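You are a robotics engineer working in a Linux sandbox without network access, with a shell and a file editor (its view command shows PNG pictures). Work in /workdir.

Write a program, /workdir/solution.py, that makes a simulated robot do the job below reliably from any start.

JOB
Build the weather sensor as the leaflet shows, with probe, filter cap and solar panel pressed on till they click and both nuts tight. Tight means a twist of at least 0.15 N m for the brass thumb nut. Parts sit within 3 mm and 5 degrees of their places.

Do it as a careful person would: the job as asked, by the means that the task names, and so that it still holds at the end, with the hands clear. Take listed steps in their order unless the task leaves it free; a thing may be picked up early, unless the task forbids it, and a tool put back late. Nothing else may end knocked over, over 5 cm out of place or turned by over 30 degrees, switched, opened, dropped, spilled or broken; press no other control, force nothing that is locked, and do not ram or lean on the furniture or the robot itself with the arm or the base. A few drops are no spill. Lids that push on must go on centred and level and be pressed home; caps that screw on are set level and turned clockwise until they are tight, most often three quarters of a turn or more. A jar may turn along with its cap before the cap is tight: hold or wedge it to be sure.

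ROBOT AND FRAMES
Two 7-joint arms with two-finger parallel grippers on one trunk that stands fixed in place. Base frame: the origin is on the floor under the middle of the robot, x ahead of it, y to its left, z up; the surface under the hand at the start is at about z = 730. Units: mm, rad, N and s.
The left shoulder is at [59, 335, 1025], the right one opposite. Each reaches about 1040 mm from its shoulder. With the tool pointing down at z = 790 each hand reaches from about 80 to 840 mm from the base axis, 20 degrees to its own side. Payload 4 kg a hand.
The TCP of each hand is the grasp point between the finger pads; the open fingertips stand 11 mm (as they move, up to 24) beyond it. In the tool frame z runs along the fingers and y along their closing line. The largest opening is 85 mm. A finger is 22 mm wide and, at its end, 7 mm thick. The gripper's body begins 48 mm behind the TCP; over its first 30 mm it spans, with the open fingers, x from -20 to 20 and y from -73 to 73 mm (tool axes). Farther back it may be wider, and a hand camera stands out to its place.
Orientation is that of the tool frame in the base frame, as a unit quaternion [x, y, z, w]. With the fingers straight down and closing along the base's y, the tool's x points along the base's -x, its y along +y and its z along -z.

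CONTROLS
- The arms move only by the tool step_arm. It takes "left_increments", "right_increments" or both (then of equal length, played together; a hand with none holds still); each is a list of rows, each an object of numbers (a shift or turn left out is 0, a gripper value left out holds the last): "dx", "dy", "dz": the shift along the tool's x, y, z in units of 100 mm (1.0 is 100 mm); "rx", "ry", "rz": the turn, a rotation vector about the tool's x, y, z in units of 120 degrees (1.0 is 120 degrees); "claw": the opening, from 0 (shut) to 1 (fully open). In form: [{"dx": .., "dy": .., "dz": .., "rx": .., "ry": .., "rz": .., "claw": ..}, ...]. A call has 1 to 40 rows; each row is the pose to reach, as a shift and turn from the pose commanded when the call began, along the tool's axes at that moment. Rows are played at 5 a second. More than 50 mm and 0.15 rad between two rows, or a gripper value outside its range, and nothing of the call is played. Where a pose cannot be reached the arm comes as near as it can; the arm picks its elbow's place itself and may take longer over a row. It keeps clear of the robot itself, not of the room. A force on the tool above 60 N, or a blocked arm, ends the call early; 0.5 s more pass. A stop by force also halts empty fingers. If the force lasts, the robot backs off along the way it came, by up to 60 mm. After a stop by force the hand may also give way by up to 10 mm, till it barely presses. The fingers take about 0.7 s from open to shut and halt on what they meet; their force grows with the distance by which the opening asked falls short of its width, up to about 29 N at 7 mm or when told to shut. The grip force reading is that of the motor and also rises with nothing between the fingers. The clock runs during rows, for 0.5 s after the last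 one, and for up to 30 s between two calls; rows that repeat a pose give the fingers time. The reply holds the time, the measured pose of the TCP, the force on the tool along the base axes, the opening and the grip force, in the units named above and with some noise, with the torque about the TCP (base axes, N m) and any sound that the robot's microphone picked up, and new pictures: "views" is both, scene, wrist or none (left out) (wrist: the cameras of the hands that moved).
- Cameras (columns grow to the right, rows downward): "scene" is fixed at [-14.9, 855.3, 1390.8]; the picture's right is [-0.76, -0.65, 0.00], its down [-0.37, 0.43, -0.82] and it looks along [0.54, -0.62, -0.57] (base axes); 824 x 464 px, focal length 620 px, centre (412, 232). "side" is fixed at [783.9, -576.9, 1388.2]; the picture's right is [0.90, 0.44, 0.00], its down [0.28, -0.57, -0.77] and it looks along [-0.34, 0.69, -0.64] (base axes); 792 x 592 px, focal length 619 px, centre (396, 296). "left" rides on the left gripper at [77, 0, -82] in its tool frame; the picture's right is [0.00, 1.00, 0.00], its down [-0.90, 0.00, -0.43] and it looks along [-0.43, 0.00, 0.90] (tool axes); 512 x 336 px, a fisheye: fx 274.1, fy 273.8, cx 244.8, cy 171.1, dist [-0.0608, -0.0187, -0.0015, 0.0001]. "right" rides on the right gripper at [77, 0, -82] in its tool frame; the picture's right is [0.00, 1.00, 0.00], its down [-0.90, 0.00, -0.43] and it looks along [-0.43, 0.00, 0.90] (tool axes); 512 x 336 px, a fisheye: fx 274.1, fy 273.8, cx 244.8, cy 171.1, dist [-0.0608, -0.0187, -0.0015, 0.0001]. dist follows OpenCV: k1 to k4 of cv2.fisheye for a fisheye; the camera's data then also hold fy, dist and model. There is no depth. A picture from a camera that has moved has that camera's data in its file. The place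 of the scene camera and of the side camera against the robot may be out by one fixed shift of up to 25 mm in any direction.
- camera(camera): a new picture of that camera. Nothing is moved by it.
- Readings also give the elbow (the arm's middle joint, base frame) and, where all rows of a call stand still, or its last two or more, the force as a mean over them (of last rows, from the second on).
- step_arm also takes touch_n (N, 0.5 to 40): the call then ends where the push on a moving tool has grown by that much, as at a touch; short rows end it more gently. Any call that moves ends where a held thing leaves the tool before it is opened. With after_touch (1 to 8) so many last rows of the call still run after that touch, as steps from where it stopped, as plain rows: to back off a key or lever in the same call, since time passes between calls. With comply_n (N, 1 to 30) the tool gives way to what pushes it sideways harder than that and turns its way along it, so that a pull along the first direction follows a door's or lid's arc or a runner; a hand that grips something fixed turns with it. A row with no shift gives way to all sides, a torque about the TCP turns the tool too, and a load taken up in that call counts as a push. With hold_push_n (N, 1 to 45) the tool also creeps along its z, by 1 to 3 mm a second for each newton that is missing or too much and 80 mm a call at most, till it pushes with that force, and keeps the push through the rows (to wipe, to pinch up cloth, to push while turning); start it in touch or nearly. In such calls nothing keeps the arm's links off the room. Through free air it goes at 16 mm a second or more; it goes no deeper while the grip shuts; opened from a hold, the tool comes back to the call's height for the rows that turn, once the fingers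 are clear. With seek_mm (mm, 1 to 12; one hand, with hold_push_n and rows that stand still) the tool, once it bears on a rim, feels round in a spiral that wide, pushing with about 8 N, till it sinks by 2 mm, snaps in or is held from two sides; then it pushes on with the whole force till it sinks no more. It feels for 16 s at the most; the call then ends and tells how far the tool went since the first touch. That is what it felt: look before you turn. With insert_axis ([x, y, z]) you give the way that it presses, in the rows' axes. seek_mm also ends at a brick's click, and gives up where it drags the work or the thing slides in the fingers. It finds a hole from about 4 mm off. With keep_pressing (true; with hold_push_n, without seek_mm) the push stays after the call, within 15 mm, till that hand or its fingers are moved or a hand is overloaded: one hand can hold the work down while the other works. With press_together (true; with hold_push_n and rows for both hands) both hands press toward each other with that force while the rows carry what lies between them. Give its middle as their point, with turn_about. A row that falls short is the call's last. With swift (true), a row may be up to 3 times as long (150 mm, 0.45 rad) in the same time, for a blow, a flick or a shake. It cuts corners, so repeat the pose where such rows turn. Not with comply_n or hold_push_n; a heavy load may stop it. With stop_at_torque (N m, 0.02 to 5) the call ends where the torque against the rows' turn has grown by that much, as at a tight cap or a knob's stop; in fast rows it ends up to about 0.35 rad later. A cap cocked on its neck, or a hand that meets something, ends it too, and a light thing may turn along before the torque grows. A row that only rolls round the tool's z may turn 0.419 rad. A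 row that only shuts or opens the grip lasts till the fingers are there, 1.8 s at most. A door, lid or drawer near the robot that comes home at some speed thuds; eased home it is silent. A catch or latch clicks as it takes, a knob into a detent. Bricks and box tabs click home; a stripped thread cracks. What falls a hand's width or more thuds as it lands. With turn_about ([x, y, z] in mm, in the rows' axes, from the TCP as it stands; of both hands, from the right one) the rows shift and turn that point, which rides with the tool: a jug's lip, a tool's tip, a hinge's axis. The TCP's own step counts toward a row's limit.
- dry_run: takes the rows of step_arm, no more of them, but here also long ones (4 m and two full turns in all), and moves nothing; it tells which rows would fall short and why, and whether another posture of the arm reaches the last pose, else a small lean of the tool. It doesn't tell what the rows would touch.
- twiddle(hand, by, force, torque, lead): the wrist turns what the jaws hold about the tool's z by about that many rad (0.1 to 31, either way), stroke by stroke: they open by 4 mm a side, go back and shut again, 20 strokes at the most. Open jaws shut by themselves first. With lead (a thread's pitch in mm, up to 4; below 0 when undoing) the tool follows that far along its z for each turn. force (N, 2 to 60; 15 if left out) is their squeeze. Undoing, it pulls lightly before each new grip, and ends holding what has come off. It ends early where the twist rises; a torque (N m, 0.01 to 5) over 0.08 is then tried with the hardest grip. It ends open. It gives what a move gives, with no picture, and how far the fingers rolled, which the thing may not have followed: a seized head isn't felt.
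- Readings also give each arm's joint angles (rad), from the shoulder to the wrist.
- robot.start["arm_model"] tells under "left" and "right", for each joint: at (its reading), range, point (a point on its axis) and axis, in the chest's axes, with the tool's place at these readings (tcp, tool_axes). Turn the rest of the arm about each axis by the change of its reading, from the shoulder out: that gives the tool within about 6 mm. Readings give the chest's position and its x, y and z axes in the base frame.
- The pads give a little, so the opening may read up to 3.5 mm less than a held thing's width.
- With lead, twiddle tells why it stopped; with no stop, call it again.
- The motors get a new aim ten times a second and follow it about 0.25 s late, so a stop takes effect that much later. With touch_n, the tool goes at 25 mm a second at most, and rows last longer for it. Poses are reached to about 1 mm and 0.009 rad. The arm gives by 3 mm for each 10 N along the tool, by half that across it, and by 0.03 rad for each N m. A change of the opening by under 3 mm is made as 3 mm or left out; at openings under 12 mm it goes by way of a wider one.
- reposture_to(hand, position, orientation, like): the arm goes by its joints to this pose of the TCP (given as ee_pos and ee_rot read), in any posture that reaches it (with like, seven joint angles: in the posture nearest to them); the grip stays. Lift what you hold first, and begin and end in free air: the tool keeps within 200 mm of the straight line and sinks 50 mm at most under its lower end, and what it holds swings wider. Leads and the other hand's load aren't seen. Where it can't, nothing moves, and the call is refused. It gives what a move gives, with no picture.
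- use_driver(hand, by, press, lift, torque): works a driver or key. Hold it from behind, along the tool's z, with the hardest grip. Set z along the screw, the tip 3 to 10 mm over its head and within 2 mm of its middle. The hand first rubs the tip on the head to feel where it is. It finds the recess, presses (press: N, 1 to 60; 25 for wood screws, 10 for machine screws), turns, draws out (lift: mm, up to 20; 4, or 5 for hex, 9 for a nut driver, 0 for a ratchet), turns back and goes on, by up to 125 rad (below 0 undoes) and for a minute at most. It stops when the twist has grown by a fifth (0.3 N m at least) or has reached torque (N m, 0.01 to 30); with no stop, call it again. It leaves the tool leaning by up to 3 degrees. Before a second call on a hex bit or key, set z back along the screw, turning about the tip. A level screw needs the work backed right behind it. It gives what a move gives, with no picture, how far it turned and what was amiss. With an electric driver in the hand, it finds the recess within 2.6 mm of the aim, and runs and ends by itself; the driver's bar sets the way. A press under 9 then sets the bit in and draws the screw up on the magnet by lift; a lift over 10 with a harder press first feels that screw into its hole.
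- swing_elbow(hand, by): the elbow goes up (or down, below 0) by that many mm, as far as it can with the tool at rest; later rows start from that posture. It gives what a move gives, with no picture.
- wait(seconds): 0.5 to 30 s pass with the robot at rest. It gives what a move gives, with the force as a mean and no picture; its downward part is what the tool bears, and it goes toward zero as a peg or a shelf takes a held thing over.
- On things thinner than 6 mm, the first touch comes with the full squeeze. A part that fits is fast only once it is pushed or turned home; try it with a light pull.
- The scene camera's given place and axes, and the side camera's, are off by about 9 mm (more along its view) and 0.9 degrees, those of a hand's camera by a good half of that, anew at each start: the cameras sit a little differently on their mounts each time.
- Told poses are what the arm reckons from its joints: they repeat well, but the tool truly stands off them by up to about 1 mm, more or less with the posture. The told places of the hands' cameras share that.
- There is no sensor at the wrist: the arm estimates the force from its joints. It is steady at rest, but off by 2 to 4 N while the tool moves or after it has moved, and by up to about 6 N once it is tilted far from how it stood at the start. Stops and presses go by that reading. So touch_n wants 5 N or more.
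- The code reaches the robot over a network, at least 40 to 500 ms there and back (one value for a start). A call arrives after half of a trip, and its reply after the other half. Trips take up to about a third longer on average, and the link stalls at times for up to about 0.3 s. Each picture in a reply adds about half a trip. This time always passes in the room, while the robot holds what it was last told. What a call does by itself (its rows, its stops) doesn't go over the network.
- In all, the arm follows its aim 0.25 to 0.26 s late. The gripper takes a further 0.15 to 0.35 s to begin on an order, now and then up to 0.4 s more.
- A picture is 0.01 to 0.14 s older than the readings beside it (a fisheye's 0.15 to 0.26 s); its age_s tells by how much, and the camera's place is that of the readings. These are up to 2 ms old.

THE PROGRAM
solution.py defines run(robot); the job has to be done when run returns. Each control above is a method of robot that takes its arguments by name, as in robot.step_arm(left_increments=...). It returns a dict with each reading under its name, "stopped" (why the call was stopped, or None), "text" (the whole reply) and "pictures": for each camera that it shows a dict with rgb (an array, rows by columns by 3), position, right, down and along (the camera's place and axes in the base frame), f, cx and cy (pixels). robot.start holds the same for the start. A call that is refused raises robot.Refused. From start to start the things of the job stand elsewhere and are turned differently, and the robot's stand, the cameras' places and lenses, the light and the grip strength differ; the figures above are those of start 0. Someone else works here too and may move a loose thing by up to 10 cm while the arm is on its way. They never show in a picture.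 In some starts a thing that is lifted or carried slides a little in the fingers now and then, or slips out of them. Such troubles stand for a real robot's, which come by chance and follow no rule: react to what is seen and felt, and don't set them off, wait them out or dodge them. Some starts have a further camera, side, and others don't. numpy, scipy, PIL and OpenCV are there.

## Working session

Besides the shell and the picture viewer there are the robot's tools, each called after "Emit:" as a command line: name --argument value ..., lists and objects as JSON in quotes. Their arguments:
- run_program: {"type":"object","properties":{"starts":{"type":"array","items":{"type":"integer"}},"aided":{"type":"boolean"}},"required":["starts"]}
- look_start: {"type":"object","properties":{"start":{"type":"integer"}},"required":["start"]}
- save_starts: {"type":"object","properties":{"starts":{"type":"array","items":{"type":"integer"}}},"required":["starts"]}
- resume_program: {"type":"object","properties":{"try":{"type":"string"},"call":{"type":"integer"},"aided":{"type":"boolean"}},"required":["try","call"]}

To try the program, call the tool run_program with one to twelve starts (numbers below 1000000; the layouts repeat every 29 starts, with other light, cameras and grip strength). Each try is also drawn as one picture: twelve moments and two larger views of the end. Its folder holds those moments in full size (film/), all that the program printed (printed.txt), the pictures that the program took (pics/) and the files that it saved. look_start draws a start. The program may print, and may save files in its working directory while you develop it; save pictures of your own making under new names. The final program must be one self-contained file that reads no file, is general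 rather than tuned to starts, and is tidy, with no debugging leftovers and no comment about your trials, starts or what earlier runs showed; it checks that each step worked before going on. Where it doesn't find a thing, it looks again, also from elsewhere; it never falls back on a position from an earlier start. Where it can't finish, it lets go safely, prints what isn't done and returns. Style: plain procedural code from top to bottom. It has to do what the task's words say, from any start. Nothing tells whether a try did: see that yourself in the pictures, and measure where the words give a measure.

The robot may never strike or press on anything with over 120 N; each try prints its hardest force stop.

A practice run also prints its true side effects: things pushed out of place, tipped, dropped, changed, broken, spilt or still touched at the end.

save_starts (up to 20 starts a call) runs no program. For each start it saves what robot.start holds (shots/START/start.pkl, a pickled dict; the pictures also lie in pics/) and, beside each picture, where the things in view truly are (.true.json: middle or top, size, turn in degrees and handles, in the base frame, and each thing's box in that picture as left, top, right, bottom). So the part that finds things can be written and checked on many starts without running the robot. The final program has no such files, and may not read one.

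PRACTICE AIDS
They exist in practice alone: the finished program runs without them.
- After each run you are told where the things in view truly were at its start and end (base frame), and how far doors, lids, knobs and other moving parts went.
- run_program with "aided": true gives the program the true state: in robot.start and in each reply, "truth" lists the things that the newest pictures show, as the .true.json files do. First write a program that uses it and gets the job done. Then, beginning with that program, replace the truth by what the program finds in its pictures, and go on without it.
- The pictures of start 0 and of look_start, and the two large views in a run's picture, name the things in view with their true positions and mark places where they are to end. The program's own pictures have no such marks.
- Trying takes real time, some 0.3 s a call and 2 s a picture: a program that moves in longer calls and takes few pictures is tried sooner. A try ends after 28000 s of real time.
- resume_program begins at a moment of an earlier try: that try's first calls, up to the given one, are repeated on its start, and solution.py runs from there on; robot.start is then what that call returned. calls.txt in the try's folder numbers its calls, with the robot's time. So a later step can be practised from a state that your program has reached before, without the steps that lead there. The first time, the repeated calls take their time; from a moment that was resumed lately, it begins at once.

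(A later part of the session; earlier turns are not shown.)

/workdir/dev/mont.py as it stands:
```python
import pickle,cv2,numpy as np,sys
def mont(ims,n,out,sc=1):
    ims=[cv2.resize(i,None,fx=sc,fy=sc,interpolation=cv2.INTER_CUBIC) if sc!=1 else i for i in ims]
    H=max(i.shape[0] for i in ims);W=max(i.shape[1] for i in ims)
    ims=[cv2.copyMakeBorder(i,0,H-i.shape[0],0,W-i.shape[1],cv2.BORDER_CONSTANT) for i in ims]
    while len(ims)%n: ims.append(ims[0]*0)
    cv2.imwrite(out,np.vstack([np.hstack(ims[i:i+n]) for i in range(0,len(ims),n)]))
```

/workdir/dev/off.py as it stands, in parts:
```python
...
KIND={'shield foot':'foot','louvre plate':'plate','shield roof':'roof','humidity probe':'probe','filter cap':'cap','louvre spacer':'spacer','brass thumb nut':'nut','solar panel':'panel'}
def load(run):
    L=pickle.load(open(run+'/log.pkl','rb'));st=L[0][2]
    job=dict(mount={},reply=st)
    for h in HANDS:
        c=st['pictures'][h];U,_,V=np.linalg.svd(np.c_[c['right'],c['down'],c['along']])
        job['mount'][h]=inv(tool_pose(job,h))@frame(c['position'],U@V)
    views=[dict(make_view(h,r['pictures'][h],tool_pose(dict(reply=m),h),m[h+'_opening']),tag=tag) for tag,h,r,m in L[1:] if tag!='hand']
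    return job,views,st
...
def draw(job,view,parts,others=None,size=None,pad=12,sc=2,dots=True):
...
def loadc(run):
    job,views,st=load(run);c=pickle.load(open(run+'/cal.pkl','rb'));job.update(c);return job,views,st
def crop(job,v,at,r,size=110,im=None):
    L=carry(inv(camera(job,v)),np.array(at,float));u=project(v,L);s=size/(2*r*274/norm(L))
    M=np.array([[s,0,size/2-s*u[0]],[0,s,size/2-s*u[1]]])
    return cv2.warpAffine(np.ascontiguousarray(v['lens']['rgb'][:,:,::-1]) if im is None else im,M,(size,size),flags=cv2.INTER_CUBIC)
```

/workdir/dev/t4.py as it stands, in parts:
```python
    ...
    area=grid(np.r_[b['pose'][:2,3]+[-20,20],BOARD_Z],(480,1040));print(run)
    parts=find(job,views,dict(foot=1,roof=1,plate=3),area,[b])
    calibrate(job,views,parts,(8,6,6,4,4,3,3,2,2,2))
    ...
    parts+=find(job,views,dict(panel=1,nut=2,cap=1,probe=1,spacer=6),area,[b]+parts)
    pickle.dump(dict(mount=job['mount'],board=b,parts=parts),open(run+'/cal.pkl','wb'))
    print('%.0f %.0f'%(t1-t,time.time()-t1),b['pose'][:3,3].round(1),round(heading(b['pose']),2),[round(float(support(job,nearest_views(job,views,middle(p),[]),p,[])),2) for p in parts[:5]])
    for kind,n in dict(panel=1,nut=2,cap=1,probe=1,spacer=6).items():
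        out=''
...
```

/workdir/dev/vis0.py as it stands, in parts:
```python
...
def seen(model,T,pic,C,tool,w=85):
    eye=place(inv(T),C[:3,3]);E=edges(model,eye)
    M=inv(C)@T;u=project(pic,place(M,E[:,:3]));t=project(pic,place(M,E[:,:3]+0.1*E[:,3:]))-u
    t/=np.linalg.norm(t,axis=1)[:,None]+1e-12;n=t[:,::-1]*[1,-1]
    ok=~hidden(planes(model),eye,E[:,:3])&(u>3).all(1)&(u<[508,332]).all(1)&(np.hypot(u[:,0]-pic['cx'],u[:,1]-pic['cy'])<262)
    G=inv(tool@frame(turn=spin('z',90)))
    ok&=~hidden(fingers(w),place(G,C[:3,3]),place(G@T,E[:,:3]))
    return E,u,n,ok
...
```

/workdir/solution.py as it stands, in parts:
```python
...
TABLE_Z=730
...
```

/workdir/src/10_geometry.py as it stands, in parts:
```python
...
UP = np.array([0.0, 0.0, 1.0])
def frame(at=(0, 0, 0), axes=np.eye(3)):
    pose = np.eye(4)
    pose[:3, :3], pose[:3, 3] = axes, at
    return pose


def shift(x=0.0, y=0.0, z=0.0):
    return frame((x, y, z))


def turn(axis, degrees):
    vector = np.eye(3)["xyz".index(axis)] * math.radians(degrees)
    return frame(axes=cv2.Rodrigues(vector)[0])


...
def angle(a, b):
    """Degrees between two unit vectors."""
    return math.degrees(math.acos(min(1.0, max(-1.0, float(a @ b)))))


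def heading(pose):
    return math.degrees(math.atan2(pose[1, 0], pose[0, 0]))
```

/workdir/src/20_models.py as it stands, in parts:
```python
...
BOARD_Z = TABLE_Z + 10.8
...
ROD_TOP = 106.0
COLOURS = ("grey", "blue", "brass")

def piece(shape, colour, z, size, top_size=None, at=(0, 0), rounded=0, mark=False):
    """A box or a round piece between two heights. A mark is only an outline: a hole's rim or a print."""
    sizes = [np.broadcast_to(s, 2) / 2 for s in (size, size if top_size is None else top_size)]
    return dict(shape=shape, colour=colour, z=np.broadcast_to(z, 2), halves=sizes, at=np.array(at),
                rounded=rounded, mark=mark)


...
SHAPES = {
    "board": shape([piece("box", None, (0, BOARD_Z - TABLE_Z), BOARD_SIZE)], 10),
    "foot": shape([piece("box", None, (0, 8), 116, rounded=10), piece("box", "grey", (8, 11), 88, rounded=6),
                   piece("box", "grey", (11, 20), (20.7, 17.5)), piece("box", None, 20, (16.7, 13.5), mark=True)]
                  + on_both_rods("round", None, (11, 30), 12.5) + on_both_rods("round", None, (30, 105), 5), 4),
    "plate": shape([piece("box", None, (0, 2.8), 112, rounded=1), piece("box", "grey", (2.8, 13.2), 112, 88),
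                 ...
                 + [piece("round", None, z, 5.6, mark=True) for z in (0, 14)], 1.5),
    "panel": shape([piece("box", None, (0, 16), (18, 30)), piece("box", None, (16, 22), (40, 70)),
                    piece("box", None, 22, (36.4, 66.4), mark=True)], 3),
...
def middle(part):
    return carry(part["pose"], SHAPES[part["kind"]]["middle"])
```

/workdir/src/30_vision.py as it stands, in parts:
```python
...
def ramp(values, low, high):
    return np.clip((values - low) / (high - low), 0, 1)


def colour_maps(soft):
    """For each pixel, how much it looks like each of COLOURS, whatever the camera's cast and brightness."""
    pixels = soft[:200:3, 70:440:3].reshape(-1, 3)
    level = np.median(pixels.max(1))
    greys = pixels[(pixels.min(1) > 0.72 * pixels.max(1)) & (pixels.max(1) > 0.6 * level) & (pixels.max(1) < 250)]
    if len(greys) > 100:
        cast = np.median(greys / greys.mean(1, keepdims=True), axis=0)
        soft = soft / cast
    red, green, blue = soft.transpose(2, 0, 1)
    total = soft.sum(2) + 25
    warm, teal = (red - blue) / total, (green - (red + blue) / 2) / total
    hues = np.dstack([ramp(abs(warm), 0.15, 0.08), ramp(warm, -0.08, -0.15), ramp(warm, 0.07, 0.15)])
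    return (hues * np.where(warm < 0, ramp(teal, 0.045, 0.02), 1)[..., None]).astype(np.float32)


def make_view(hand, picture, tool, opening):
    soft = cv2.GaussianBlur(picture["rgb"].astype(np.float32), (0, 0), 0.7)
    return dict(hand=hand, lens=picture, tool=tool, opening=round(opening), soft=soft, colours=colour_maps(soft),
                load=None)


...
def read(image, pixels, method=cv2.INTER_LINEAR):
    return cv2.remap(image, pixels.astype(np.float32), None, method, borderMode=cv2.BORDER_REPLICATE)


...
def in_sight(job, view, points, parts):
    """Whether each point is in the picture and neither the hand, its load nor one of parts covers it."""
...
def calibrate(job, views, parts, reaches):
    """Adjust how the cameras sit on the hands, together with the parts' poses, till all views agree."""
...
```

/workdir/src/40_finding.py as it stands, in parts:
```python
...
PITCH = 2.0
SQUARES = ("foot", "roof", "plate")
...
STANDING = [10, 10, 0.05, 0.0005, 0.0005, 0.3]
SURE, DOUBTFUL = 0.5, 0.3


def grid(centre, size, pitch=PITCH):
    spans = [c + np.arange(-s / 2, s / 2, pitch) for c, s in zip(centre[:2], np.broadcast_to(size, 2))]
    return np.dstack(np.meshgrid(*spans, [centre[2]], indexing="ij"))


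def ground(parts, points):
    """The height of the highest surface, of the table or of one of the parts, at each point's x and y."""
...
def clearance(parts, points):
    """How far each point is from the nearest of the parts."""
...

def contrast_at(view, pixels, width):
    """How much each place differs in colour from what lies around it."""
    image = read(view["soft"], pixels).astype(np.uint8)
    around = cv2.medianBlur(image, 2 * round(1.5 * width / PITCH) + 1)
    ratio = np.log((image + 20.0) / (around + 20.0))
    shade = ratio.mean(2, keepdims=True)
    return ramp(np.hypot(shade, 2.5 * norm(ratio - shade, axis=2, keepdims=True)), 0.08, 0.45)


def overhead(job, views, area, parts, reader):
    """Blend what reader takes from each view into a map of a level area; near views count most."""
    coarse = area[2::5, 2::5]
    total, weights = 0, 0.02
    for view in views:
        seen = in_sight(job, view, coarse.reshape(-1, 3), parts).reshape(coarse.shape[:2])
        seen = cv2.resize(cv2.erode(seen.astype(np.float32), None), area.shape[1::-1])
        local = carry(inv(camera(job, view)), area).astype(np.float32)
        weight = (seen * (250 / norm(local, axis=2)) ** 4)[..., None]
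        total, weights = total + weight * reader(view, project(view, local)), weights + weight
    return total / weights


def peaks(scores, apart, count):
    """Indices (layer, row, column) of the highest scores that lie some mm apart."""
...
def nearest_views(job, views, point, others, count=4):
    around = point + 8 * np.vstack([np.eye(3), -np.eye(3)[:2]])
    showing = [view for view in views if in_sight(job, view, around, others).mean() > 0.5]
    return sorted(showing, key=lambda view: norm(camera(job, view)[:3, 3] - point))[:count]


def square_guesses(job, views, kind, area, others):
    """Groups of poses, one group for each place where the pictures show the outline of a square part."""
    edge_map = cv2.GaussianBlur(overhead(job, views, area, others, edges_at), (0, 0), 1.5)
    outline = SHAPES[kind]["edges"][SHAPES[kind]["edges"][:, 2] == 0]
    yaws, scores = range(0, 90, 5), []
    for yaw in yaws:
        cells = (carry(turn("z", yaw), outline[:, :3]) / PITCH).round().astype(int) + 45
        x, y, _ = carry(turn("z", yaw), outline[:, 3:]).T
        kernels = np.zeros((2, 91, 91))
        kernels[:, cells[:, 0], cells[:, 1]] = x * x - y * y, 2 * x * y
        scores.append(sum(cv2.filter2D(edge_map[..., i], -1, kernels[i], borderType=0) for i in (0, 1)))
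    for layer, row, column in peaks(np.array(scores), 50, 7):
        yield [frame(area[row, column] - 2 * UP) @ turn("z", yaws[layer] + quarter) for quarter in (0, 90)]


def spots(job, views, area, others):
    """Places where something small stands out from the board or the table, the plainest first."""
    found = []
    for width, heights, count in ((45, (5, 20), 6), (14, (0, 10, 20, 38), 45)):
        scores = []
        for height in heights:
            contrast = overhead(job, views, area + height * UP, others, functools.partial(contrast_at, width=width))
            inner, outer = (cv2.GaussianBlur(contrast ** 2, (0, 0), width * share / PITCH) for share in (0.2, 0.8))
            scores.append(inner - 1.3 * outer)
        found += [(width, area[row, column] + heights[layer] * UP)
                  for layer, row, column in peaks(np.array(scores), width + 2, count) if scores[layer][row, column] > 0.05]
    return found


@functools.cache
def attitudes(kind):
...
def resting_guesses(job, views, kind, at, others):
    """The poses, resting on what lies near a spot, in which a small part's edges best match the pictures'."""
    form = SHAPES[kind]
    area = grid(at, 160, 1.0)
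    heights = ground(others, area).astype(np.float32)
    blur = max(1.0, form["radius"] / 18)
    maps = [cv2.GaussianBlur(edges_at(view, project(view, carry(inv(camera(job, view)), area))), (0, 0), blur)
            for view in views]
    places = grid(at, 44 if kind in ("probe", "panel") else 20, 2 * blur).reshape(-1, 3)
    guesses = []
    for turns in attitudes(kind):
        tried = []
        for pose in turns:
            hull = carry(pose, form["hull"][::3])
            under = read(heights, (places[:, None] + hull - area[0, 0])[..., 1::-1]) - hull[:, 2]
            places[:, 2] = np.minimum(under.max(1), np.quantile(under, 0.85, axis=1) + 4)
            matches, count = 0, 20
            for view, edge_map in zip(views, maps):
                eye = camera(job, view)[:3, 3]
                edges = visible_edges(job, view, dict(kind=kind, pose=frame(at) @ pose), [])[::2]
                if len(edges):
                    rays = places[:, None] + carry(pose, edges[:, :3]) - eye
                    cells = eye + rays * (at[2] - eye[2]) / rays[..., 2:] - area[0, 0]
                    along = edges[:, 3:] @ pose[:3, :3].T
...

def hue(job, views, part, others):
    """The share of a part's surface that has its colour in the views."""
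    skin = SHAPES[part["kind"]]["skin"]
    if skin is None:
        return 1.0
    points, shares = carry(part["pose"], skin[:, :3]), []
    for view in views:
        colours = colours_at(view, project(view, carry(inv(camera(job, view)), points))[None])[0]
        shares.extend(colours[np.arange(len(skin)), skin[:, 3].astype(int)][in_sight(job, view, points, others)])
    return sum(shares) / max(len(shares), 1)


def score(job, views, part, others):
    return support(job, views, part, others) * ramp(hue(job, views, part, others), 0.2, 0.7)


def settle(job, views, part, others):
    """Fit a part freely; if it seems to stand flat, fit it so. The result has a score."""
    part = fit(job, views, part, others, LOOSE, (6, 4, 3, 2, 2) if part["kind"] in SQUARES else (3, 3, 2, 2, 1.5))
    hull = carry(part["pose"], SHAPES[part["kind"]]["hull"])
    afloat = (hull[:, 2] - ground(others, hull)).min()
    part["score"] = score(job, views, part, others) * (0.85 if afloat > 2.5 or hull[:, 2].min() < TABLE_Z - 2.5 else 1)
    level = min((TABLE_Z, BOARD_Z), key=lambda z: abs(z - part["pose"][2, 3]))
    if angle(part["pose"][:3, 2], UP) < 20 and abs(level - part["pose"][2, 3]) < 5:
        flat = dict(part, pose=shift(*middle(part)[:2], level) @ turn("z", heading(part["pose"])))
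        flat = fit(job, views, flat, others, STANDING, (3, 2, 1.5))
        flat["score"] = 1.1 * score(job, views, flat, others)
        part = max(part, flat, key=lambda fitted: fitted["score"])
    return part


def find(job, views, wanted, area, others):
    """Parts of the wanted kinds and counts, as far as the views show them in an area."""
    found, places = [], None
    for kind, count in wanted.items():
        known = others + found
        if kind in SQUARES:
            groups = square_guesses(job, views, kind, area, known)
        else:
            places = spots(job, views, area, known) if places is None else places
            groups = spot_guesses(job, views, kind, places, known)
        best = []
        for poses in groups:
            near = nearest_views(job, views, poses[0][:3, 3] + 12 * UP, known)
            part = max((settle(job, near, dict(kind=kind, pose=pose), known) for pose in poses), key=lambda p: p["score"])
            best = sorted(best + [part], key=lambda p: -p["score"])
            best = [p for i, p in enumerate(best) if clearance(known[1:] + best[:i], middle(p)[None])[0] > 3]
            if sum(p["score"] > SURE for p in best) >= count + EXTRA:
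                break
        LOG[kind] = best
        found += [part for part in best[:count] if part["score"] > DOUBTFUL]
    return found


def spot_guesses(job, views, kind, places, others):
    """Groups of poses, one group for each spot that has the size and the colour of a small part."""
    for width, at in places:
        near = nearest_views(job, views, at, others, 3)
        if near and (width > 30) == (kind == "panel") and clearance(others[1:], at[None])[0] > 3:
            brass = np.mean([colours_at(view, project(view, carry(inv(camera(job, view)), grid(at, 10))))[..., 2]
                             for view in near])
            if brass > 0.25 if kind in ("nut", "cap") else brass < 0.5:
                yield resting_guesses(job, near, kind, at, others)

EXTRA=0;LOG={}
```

View /workdir/tmp/a.png

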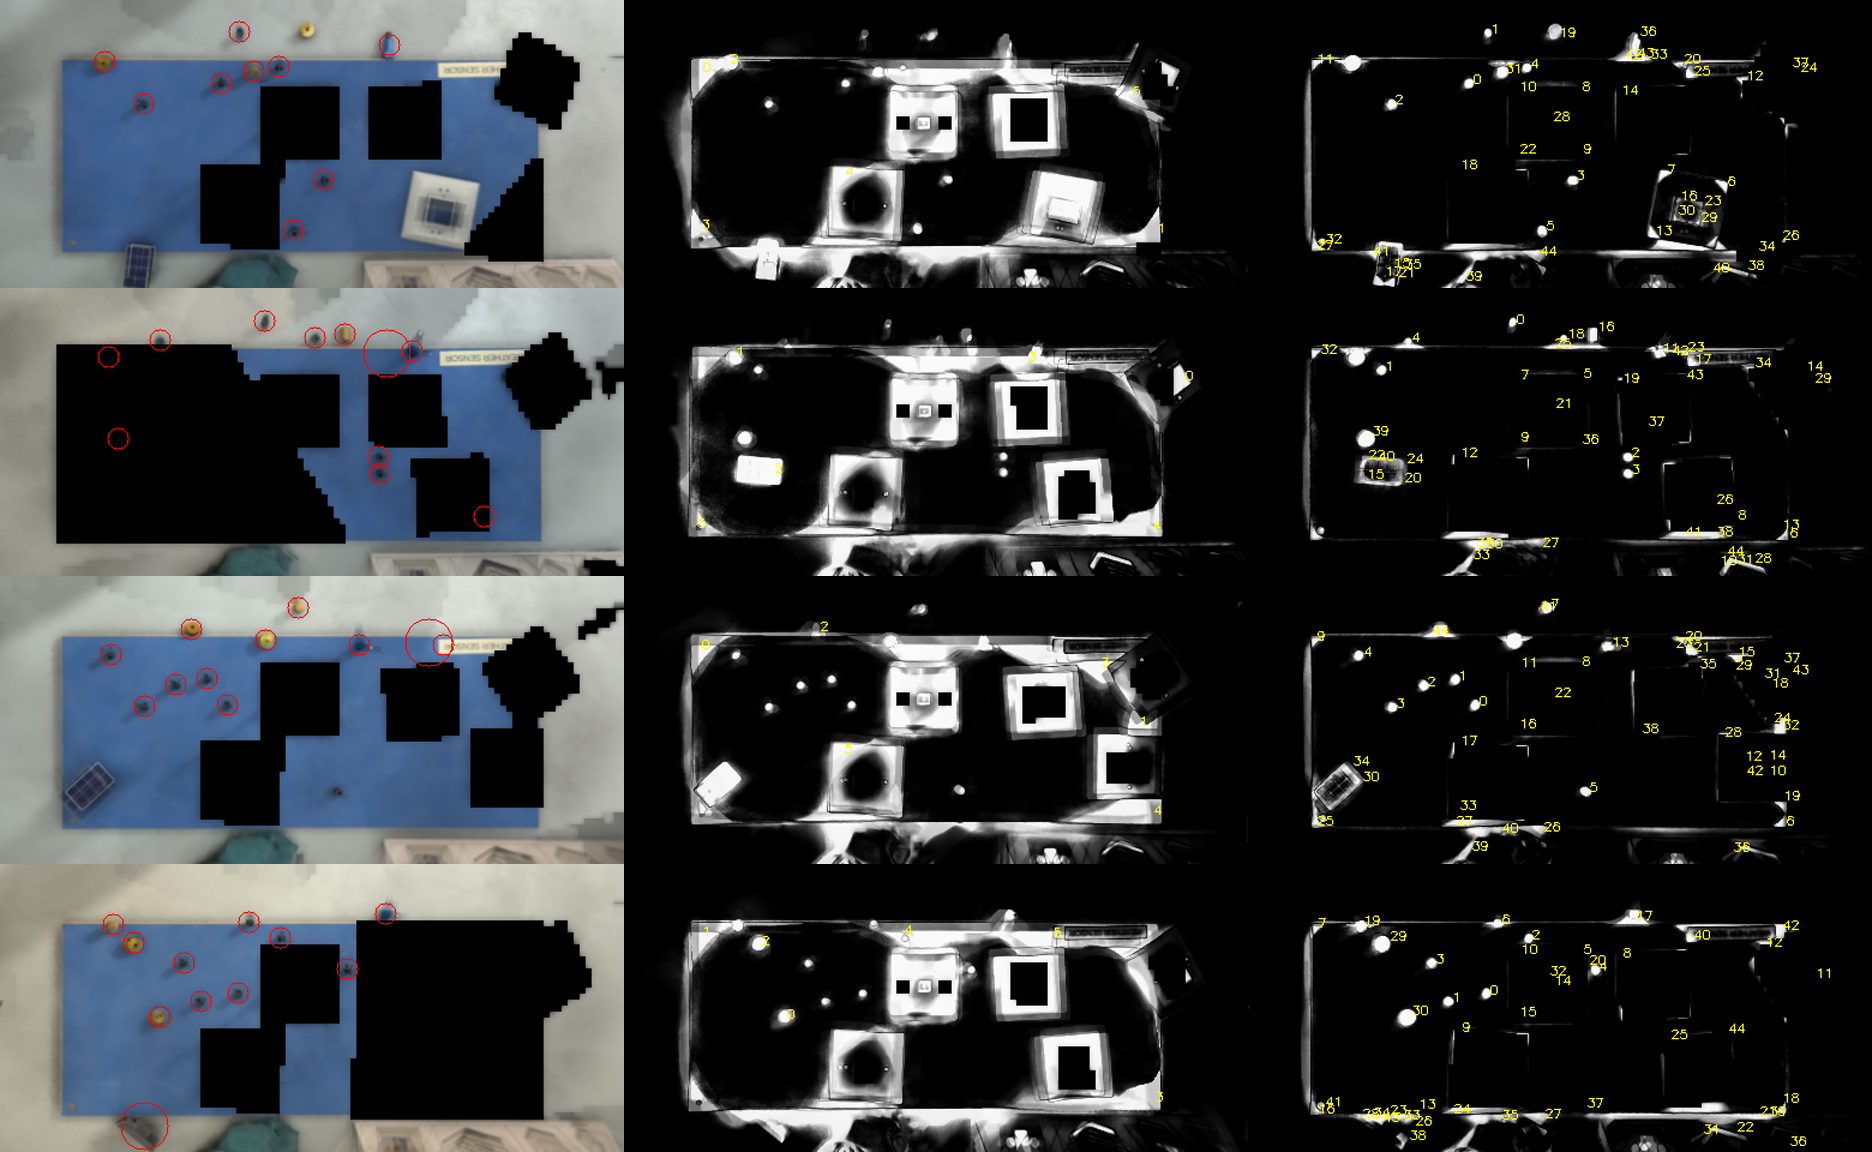

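```bash
cd /workdir && python - <<'E'
s=open('src/20_models.py').read()
s=s.replace('("grey", "blue", "brass")','("dark", "blue", "brass")')
s=s.replace('"box", "grey"','"box", None').replace('"grey"','"dark"').replace('piece("box", None, (16, 22), (40, 70))','piece("box", "dark", (16, 22), (40, 70))')
open('src/20_models.py','w').write(s)
s=open('src/30_vision.py').read()
a=s.index('    total = soft.sum');b=s.index('def make_view')
s=s[:a]+'''    total, value = soft.sum(2) + 25, soft.max(2)
    warm, teal = (red - blue) / total, (green - (red + blue) / 2) / total
    dark = ramp(value / level, 0.8, 0.55) * ramp((green - red) / total, 0.085, 0.05) * ramp(warm, 0.13, 0.07)
    maps = [dark, ramp(warm, -0.08, -0.15) * ramp(teal, 0.045, 0.02), ramp(warm, 0.08, 0.16)]
    return np.dstack(maps).astype(np.float32)


'''+s[b:]
s=s.replace('''        soft = soft / cast
''','''        soft, level = soft / cast, (level + np.median(greys)) / 2
''')
open('src/30_vision.py','w').write(s)
s=open('src/40_finding.py').read()
a=s.index('def contrast_at');b=s.index('def overhead');s=s[:a]+s[b:]
a=s.index('def spots');b=s.index('@functools.cache');s=s[:a]+s[b:]
a=s.index('def spot_guesses');s=s[:a]+'EXTRA=0;LOG={}\n'
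s=s.replace('def hue(','''def spot_guesses(job, views, kind, area, others):
    """Groups of poses, one group for each spot that has the size and the colour of a small part."""
    width, heights = SPOTS[kind]
    bare_board = cv2.erode((abs(ground(others, area) - BOARD_Z) < 1).astype(np.float32), None, iterations=4)
    scores = []
    for height in heights:
        dark, blue, brass = overhead(job, views, area + height * UP, others, colours_at).transpose(2, 0, 1)
        patch = brass if kind in ("nut", "cap") else np.maximum(dark, bare_board * (0.9 - blue - brass))
        if kind == "probe" and height < 5:
            patch = blue
        inner, outer = (cv2.GaussianBlur(patch ** 2, (0, 0), width * share / PITCH) for share in (0.25, 0.9))
        scores.append(inner - 1.2 * outer)
    for layer, row, column in peaks(np.array(scores), width + 4, 25):
        at = area[row, column] + heights[layer] * UP
        near = nearest_views(job, views, at, others, 3)
        if near and scores[layer][row, column] > 0.06 and clearance(others[1:], at[None])[0] > 3:
            yield resting_guesses(job, near, kind, at, others)


def hue(''')
s=s.replace('''    found, places = [], None
''','''    found = []
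''').replace('''        if kind in SQUARES:
            groups = square_guesses(job, views, kind, area, known)
        else:
            places = spots(job, views, area, known) if places is None else places
            groups = spot_guesses(job, views, kind, places, known)
        best = []
        for poses in groups:''','''        best = []
        for poses in (square_guesses if kind in SQUARES else spot_guesses)(job, views, kind, area, known):''')
s=s.replace('''SURE, DOUBTFUL = 0.5, 0.3
''','''SURE, DOUBTFUL = 0.5, 0.3
# The width of the spot of colour that gives a small part away, and the heights over the board to seek it at.
SPOTS = {"panel": (36, (3, 20)), "nut": (20, (1, 11)), "cap": (16, (1, 11)), "probe": (10, (1, 8, 27, 38)),
         "spacer": (12, (1, 11))}
''')
open('src/40_finding.py','w').write(s)
s=open('dev/t4.py').read()
s=s.replace("in dict(panel=1,nut=2,cap=1,probe=1,spacer=6).items()","in dict(plate=3,panel=1,nut=2,cap=1,probe=1,spacer=6).items()")
s=s.replace("            out+=","            if i<n-1 and d<3.5 and abs(angle(f['pose'][:3,2],UP)-T['tilt'])<5:continue\n            out+=")
open('dev/t4.py','w').write(s)
E
(python dev/t4.py 0 2 0 > tmp/o1.txt & python dev/t4.py 1 2 0 > tmp/o2.txt; wait; cat tmp/o1.txt tmp/o2.txt)
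```

```text
runs/005_start0
11 64 [622.4 134.7 729.9] -0.24 [0.67, 0.61, 0.7, 0.67, 0.71]
  plate  [1 t0/0 0.40] || [-175 t0/0 0.25]  panel  [5 t51/51 0.38] || [-72 t50/0 0.22]  nut  [2 t0/0 0.68] || [cap4 t90/0 0.22]  cap  [1 t0/0 0.53]  probe  [0 t0/0 0.51] || [-16 t86/0 0.25]  spacer  [0 t0/0 0.63]
runs/006_start32
8 51 [670.9 136.4 730.1] 0.12 [0.59, 0.67, 0.74, 0.72, 0.63]
  plate  [2 t8/8 0.60]  panel  [2 t0/0 0.65]  nut  [0 t0/0 0.76]  cap  [1 t0/0 0.75]  probe  [2 t0/0 0.49] || [-45 t110/0 0.16]  spacer  [1 t0/0 0.58]
runs/006_start37
9 91 [620.6  85.2 730. ] -0.07 [0.65, 0.64, 0.68, 0.68, 0.68]
  plate  [1 t0/0 0.68]  panel  [6 t24/25 0.43] || [-129 t92/25 0.18]  nut  [1 t0/0 0.81]  cap  [1 t0/0 0.66]  probe  [1 t0/0 0.40] || [-74 t110/0 0.25]  spacer  [1 t0/0 0.54]
runs/006_start41
9 61 [721.7 235.3 729.9] -0.08 [0.62, 0.61, 0.76, 0.63, 0.42]
  plate  [-229 t0/0 0.27] || [-67 t2/0 0.24]  panel  [8 t2/0 0.39] || [-136 t51/0 0.21]  nut  [2 t0/12 0.68] [1 t32/32 0.59]  cap  [2 t1/0 0.75]  probe  [2 t1/0 0.55] || [-18 t88/0 0.12]  spacer  [1 t0/0 0.49] || [-140 t49/0 0.25]
runs/006_start45
11 46 [622.   86.  729.9] -0.16 [0.65, 0.65, 0.66, 0.66, 0.61]
  plate  [-89 t2/0 0.21] || [-107 t1/0 0.18]  panel  [2 t3/0 0.61]  nut  [1 t0/0 0.56] || [cap1 t137/0 0.06]  cap  [1 t0/0 0.65]  probe  [2 t92/90 0.48] || [-47 t104/0 0.23]  spacer  [1 t0/0 0.54]
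runs/006_start50
9 57 [620.5  85.9 729.8] -0.02 [0.67, 0.68, 0.66, 0.62, 0.66]
  plate  [1 t7/7 0.64]  panel  [9 t4/0 0.56]  nut  [1 t0/0 0.73] || [cap2 t54/90 0.30]  cap  [1 t90/90 0.58]  probe  [2 t91/90 0.51] || [spacer8 t71/0 0.13]  spacer  [-29 t66/0 0.48] || [1 t0/0 0.43]
runs/006_start57
12 63 [721.2  85.5 730. ] -0.01 [0.58, 0.61, 0.54, 0.66, 0.54]
  plate  [-60 t1/0 0.23] || [-36 t0/0 0.21]  panel  [6 t1/0 0.55]  nut  [0 t0/0 0.70] || [cap5 t46/0 0.10]  cap  [1 t0/0 0.63]  probe  [2 t91/90 0.40] || [-142 t77/0 0.14]  spacer  [1 t90/90 0.42] || [-65 t64/0 0.31]
runs/006_start30
9 65 [671.5  34.9 730.1] -0.15 [0.65, 0.62, 0.78, 0.75, 0.65]
  plate  [4 t7/7 0.54]  panel  [8 t2/0 0.37] || [-152 t93/0 0.13]  nut  [1 t0/0 0.69] || [cap2 t23/90 0.32]  cap  [3 t93/90 0.47]  probe  [2 t0/0 0.51] || [-17 t88/0 0.10]  spacer  [0 t0/0 0.50]
runs/006_start34
9 54 [621.5 134.3 730. ] -0.13 [0.69, 0.69, 0.57, 0.73, 0.76]
  plate  [-71 t3/0 0.23] [-59 t0/0 0.22] [-30 t0/0 0.22] || [-42 t0/0 0.14]  panel  [6 t0/0 0.55]  nut  [1 t0/0 0.78] || [cap4 t29/0 0.17]  cap  [1 t0/0 0.77]  probe  [0 t0/0 0.43] || [-18 t92/0 0.42]  spacer  [0 t0/0 0.51] || [-89 t66/0 0.22]
runs/006_start38
12 61 [671.8  85.2 729.8] -0.12 [0.67, 0.68, 0.8, 0.56, 0.71]
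  plate  [-56 t1/0 0.20] [-96 t0/0 0.18] || [-39 t0/0 0.14]  panel  [7 t1/0 0.43] || [-76 t50/0 0.15]  nut  [1 t0/0 0.75]  cap  [1 t0/0 0.74]  probe  [1 t0/0 0.51] || [-18 t95/0 0.12]  spacer  [1 t0/0 0.52]
runs/006_start42
9 55 [620.4 184.7 729.8] 0.04 [0.66, 0.67, 0.64, 0.69, 0.69]
  plate  [1 t1/0 0.43] || [-35 t0/0 0.28]  panel  [7 t1/0 0.58]  nut  [1 t33/34 0.68]  cap  [0 t0/0 0.79]  probe  [1 t0/0 0.43] || [-83 t100/0 0.20]  spacer  [1 t0/0 0.51]
runs/006_start49
7 48 [621.   85.  730.1] 0.02 [0.65, 0.64, 0.73, 0.7, 0.63]
  plate  [1 t8/8 0.57]  panel  [2 t0/0 0.60]  nut  [2 t177/180 0.54] || [cap2 t48/90 0.28]  cap  [1 t92/90 0.41] || [-61 t55/0 0.00]  probe  [1 t0/0 0.40] || [-83 t91/0 0.17]  spacer  [0 t0/0 0.57]
runs/006_start55
8 52 [620.9  85.4 729.8] 0.08 [0.64, 0.65, 0.72, 0.67, 0.64]
  plate  [0 t0/0 0.69]  panel  [3 t0/0 0.42] || [-146 t92/0 0.13]  nut  [1 t54/52 0.64]  cap  [1 t0/0 0.65]  probe  [0 t0/0 0.60] || [-17 t92/0 0.13]  spacer  [0 t0/0 0.60]
```

```bash
cd /workdir && python - <<'E'
s=open('src/40_finding.py').read()
s=s.replace('''np.minimum(under.max(1), np.quantile(under, 0.85, axis=1) + 4)''','under.max(1)')
s=s.replace('heights = ground(others, area).astype(np.float32)','heights = cv2.erode(ground(others, area).astype(np.float32), None, iterations=2)')
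s=s.replace('overhead(job, views, area, others, edges_at)','overhead(job, views, area + UP, others, edges_at)').replace('frame(area[row, column] - 2 * UP)','frame(area[row, column])')
s=s.replace('''    afloat = (hull[:, 2] - ground(others, hull)).min()
    part["score"] = score(job, views, part, others) * (0.85 if afloat > 2.5 or hull[:, 2].min() < TABLE_Z - 2.5 else 1)
''','''    gaps = hull[:, 2] - ground(others, hull)
    footprint = cv2.convexHull(hull[gaps < max(2.5, gaps.min() + 0.1), :2].astype(np.float32))
    at_rest = cv2.pointPolygonTest(footprint, middle(part)[:2], True) > -2 and hull[:, 2].min() > TABLE_Z - 3
    part["score"] = score(job, views, part, others) * (1 if at_rest or part["kind"] in SQUARES else 0.75)
''')
s=s.replace('width + 4, 25)','width + 4, 200 // width)')
open('src/40_finding.py','w').write(s)
s=open('dev/t4.py').read()
s=s.replace("plate=3),area,[b])","plate=3),area,[dict(b,pose=shift(z=-11)@b['pose'])])")
s=s.replace("    pickle.dump","    calibrate(job,views,parts,(3,3,2,2,2))\n    pickle.dump")
open('dev/t4.py','w').write(s)
E
(python dev/t4.py 0 2 0 > tmp/o1.txt & python dev/t4.py 1 2 0 > tmp/o2.txt; wait; cat tmp/o1.txt tmp/o2.txt)
```

```text
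runs/005_start0
12 32 [622.4 134.7 729.9] -0.24 [0.68, 0.61, 0.69, 0.66, 0.7]
  plate  [1 t1/0 0.40] || [-92 t0/0 0.22]  panel  [7 t52/51 0.34] || [-158 t90/0 0.03]  nut  [2 t2/0 0.68] || [cap2 t150/0 0.13]  cap  [1 t2/0 0.53]  probe  [0 t0/0 0.50] || [-16 t86/0 0.24]  spacer  [1 t1/0 0.62]
runs/006_start32
11 48 [671.  136.4 730.1] 0.12 [0.59, 0.66, 0.74, 0.72, 0.62]
  plate  [2 t8/8 0.38] || [-50 t2/0 0.23]  panel  [4 t1/0 0.52]  nut  [0 t2/0 0.76]  cap  [1 t0/0 0.76]  probe  [2 t0/0 0.49] || [-83 t95/0 0.12]  spacer  [1 t0/0 0.59]
runs/006_start37
10 55 [620.6  85.2 730. ] -0.07 [0.65, 0.63, 0.68, 0.68, 0.68]
  plate  [1 t0/0 0.68]  panel  [-23 t49/25 0.33] || [8 t0/25 0.24]  nut  [1 t2/0 0.81]  cap  [1 t2/0 0.66]  probe  [1 t1/0 0.40] || [-74 t110/0 0.26]  spacer  [1 t1/0 0.53]
runs/006_start41
9 39 [721.6 235.4 729.9] -0.07 [0.61, 0.59, 0.75, 0.64, 0.74]
  plate  [1 t1/0 0.31] || [-229 t0/0 0.27]  panel  [1 t0/0 0.37] || [-88 t51/0 0.00]  nut  [1 t31/32 0.59]  cap  [2 t1/0 0.77]  probe  [2 t0/0 0.54] || [-19 t0/0 0.11]  spacer  [1 t0/0 0.49] || [-88 t55/0 0.19]
runs/006_start45
13 50 [622.   85.9 729.9] -0.16 [0.66, 0.65, 0.66, 0.69, 0.66]
  plate  [1 t6/6 0.34] || [-112 t0/6 0.23]  panel  [2 t1/0 0.54]  nut  [1 t3/0 0.56] || [cap1 t137/0 0.07]  cap  [1 t1/0 0.63]  probe  [2 t92/90 0.48] || [-31 t73/0 0.30]  spacer  [1 t1/0 0.55]
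runs/006_start50
10 51 [620.5  85.9 729.8] -0.02 [0.68, 0.68, 0.66, 0.62, 0.65]
  plate  [1 t7/7 0.66]  panel  [2 t1/0 0.65]  nut  [1 t1/0 0.73] || [cap1 t90/90 0.31]  cap  [1 t89/90 0.58]  probe  [1 t89/90 0.41] || [-36 t95/0 0.17]  spacer  [1 t1/0 0.43] || [-35 t63/0 0.38]
runs/006_start57
13 56 [721.2  85.3 729.9] -0.01 [0.59, 0.61, 0.55, 0.53, 0.66]
  plate  [1 t1/0 0.39] || [-116 t1/0 0.21]  panel  [3 t1/0 0.47] || [-87 t92/0 0.12]  nut  [1 t1/0 0.71] || [cap5 t46/0 0.10]  cap  [0 t1/0 0.64]  probe  [3 t91/90 0.42] || [-73 t89/0 0.18]  spacer  [1 t90/90 0.42] || [-66 t64/0 0.34]
runs/006_start30
8 35 [671.5  34.9 730.1] -0.15 [0.65, 0.64, 0.78, 0.74, 0.65]
  plate  [4 t7/7 0.55]  panel  [-152 t93/0 0.10] || [-155 t89/0 0.01]  nut  [1 t2/0 0.70] || [cap3 t24/90 0.32]  cap  [3 t95/90 0.52]  probe  [2 t0/0 0.51] || [-17 t88/0 0.10]  spacer  [1 t2/0 0.50] || [-132 t45/0 0.28]
runs/006_start34
11 57 [621.6 134.2 729.9] -0.11 [0.69, 0.68, 0.7, 0.68, 0.63]
  plate  [0 t0/0 0.38] || [-144 t0/0 0.26]  panel  [2 t0/0 0.49] || [-149 t92/0 0.14]  nut  [1 t2/0 0.78] || [cap3 t28/0 0.15]  cap  [1 t2/0 0.76]  probe  [1 t1/0 0.43] || [-26 t68/0 0.25]  spacer  [1 t2/0 0.51] || [-88 t71/0 0.17]
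runs/006_start38
11 33 [671.5  85.2 729.9] -0.07 [0.66, 0.67, 0.77, 0.8, 0.77]
  plate  [1 t0/0 0.37] || [-92 t0/0 0.23]  panel  [2 t17/0 0.39] || [-98 t90/0 0.04]  nut  [1 t1/0 0.75]  cap  [1 t2/0 0.70]  probe  [1 t0/0 0.56] || [-18 t95/0 0.12]  spacer  [1 t1/0 0.53]
runs/006_start42
10 49 [620.4 184.7 729.8] 0.04 [0.66, 0.66, 0.64, 0.68, 0.68]
  plate  [1 t1/0 0.45] || [-36 t0/0 0.23]  panel  [2 t1/0 0.65]  nut  [2 t33/34 0.68]  cap  [1 t1/0 0.79]  probe  [1 t1/0 0.43] || [-83 t101/0 0.20]  spacer  [1 t1/0 0.52]
runs/006_start49
10 53 [621.   85.  730.1] 0.02 [0.66, 0.63, 0.73, 0.7, 0.63]
  plate  [1 t8/8 0.45] || [-33 t1/0 0.22]  panel  [2 t2/0 0.61]  nut  [5 t2/180 0.56] || [cap2 t48/90 0.28]  cap  [1 t92/90 0.41] || [nut14 t0/180 0.18]  probe  [1 t1/0 0.45] || [-83 t91/0 0.17]  spacer  [1 t2/0 0.57]
runs/006_start55
10 29 [620.9  85.4 729.8] 0.08 [0.66, 0.65, 0.73, 0.66, 0.64]
  plate  [0 t0/0 0.69]  panel  [1 t2/0 0.46] || [-146 t92/0 0.10]  nut  [0 t55/52 0.64]  cap  [1 t2/0 0.65]  probe  [1 t0/0 0.60] || [-17 t92/0 0.13]  spacer  [0 t1/0 0.60]
```

```bash
cd /workdir && python - <<'E'
s=open('src/20_models.py').read()
s=s.replace('''piece("box", "dark", (16, 22), (40, 70)),
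                    piece("box", None, 22, (36.4, 66.4), mark=True)], 3),''','''piece("box", "dark", (16, 22), (40, 70))]
                   + [piece("box", None, 22, (17.6, 15.7), at=(x, y), mark=True)
                      for x in (-9.4, 9.4) for y in (-25.35, -8.45, 8.45, 25.35)], 4),''')
open('src/20_models.py','w').write(s)
s=open('src/40_finding.py').read()
s=s.replace('''    """The share of a part's surface that has its colour in the views."""''','''    """The share of a part's surface that has its colour, in the view where it glints least."""''')
s=s.replace('''        shares.extend(colours[np.arange(len(skin)), skin[:, 3].astype(int)][in_sight(job, view, points, others)])
    return sum(shares) / max(len(shares), 1)''','''        seen = colours[np.arange(len(skin)), skin[:, 3].astype(int)][in_sight(job, view, points, others)]
        shares.append(seen.sum() / max(len(seen), len(skin) / 2))
    return max(shares, default=0.0)''')
a=s.index('    level = min((TABLE_Z');b=s.index('        flat = fit(')
s=s[:a]+'''    over = turn("x", 0 if part["pose"][2, 2] > 0 else 180)
    centre = SHAPES[part["kind"]]["middle"]
    level = min((TABLE_Z, BOARD_Z), key=lambda z: abs(z + centre[2] - middle(part)[2]))
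    if abs(part["pose"][2, 2]) > 0.93 and abs(level + centre[2] - middle(part)[2]) < 5:
        flat = shift(*middle(part)[:2], level + centre[2]) @ turn("z", heading(part["pose"])) @ over @ frame(-centre)
        flat = dict(part, pose=flat)
'''+s[b:]
open('src/40_finding.py','w').write(s)
E
(python dev/t4.py 0 2 0 > tmp/o1.txt & python dev/t4.py 1 2 0 > tmp/o2.txt; wait; cat tmp/o1.txt tmp/o2.txt | grep -o 'panel.*  cap' ); python -c "
import pickle
d=pickle.load(open('/workdir/shots/0/start.pkl','rb'));print(d['arm_model']['left']['range'],d['arm_model']['right']['range'])"
```

```text
panel  [7 t52/51 0.32] || [-151 t49/0 0.15]  nut  [2 t2/0 0.68] || [cap2 t43/0 0.18]  cap
panel  [4 t1/0 0.55]  nut  [0 t2/0 0.76]  cap
panel  [-21 t49/25 0.45] || [-121 t94/0 0.00]  nut  [1 t2/0 0.81]  cap
panel  [1 t1/0 0.56] || [-225 t89/0 0.08]  nut  [1 t31/32 0.59]  cap
panel  [2 t1/0 0.66]  nut  [1 t3/0 0.69] || [cap2 t135/0 0.09]  cap
panel  [2 t2/0 0.62]  nut  [1 t2/0 0.73] || [cap1 t0/90 0.32]  cap
panel  [3 t1/0 0.52]  nut  [1 t1/0 0.71] || [cap5 t46/0 0.15]  cap
panel  [-151 t180/0 0.19] || [-144 t94/0 0.08]  nut  [1 t2/0 0.70] || [cap2 t0/90 0.35]  cap
panel  [1 t2/0 0.58]  nut  [1 t1/0 0.80] || [cap3 t156/0 0.20]  cap
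panel  [2 t1/0 0.51]  nut  [1 t1/0 0.75]  cap
panel  [1 t1/0 0.62]  nut  [2 t33/34 0.68]  cap
panel  [2 t2/0 0.59]  nut  [2 t178/180 0.58] || [cap2 t48/90 0.28]  cap
panel  [1 t2/0 0.57] || [-82 t92/0 0.00]  nut  [0 t55/52 0.64]  cap
[[-3.05433, 3.05433], [-2.19911, 2.19911], [-3.05433, 3.05433], [0.03491, 2.53073], [-3.05433, 3.05433], [-2.04204, 2.04204], [-3.05433, 3.05433]] [[-3.05433, 3.05433], [-2.19911, 2.19911], [-3.05433, 3.05433], [0.03491, 2.53073], [-3.05433, 3.05433], [-2.04204, 2.04204], [-3.05433, 3.05433]]
```

```bash
cd /workdir && cat > dev/t8.py <<'E'
exec(open('/workdir/dev/off.py').read())
ims=[]
rg=resting_guesses
def resting_guesses(job,views,kind,at,others):
    print('  seed',at.round(),len(views));return rg(job,views,kind,at,others)
for run in ['runs/005_start0','runs/006_start37','runs/006_start30']:
    job,views,st=loadc(run);b=job['board'];others=[b]+job['parts'][:5]
    area=grid(np.r_[b['pose'][:2,3]+[-20,20],BOARD_Z],(480,1040))
    t=[t for t in st['truth'] if KIND[t['name']]=='panel'][0];print(t)
    F=find(job,views,dict(panel=1),area,others);p=LOG['panel'][0];print(middle(p),p['score'])
    V=nearest_views(job,views,np.array(t['centre']),[],6)
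    ims+=[draw(job,v,[p],size=280,pad=25) if F else crop(job,v,t['centre'],60,280) for v in V]+[np.zeros((9,9,3),np.uint8)]*(6-len(V))
mont(ims,6,'tmp/a.png')
E
python dev/t8.py
```

```text
{'name': 'solar panel', 'centre': [805.0, -133.0, 744.0], 'size': [40.0, 70.0, 22.0], 'yaw': -40.0, 'tilt': 51, 'foot_top_z': [721.0, 766.0]}
  seed [ 796. -111.  761.] 2
  seed [480. 385. 744.] 3
  seed [480. 493. 744.] 3
  seed [480. 425. 744.] 3
  seed [816. 297. 761.] 3
[ 804.73979533 -134.41360356  740.76087227] 0.3182808042554166
{'name': 'solar panel', 'centre': [797.0, -188.0, 747.0], 'size': [40.0, 70.0, 22.0], 'yaw': 123.0, 'tilt': 25, 'foot_top_z': [720.0, 774.0]}
  seed [ 787. -195.  761.] 3
  seed [481. 335. 744.] 3
  seed [479. 445. 744.] 3
  seed [ 795. -155.  761.] 3
  seed [829. 245. 761.] 3
[ 787.76120122 -167.31807765  751.87135471] 0.44458942621474495
{'name': 'solar panel', 'centre': [713.0, -240.0, 752.0], 'size': [40.0, 70.0, 22.0], 'yaw': -5.0, 'tilt': 0, 'foot_top_z': [741.0, 763.0]}
  seed [889. 227. 761.] 3
  seed [529. 287. 744.] 3
  seed [529. 361. 744.] 3
  seed [ 889. -119.  744.] 3
[ 899.19086105 -108.61369816  741.00030393] 0.14356681787863831
```

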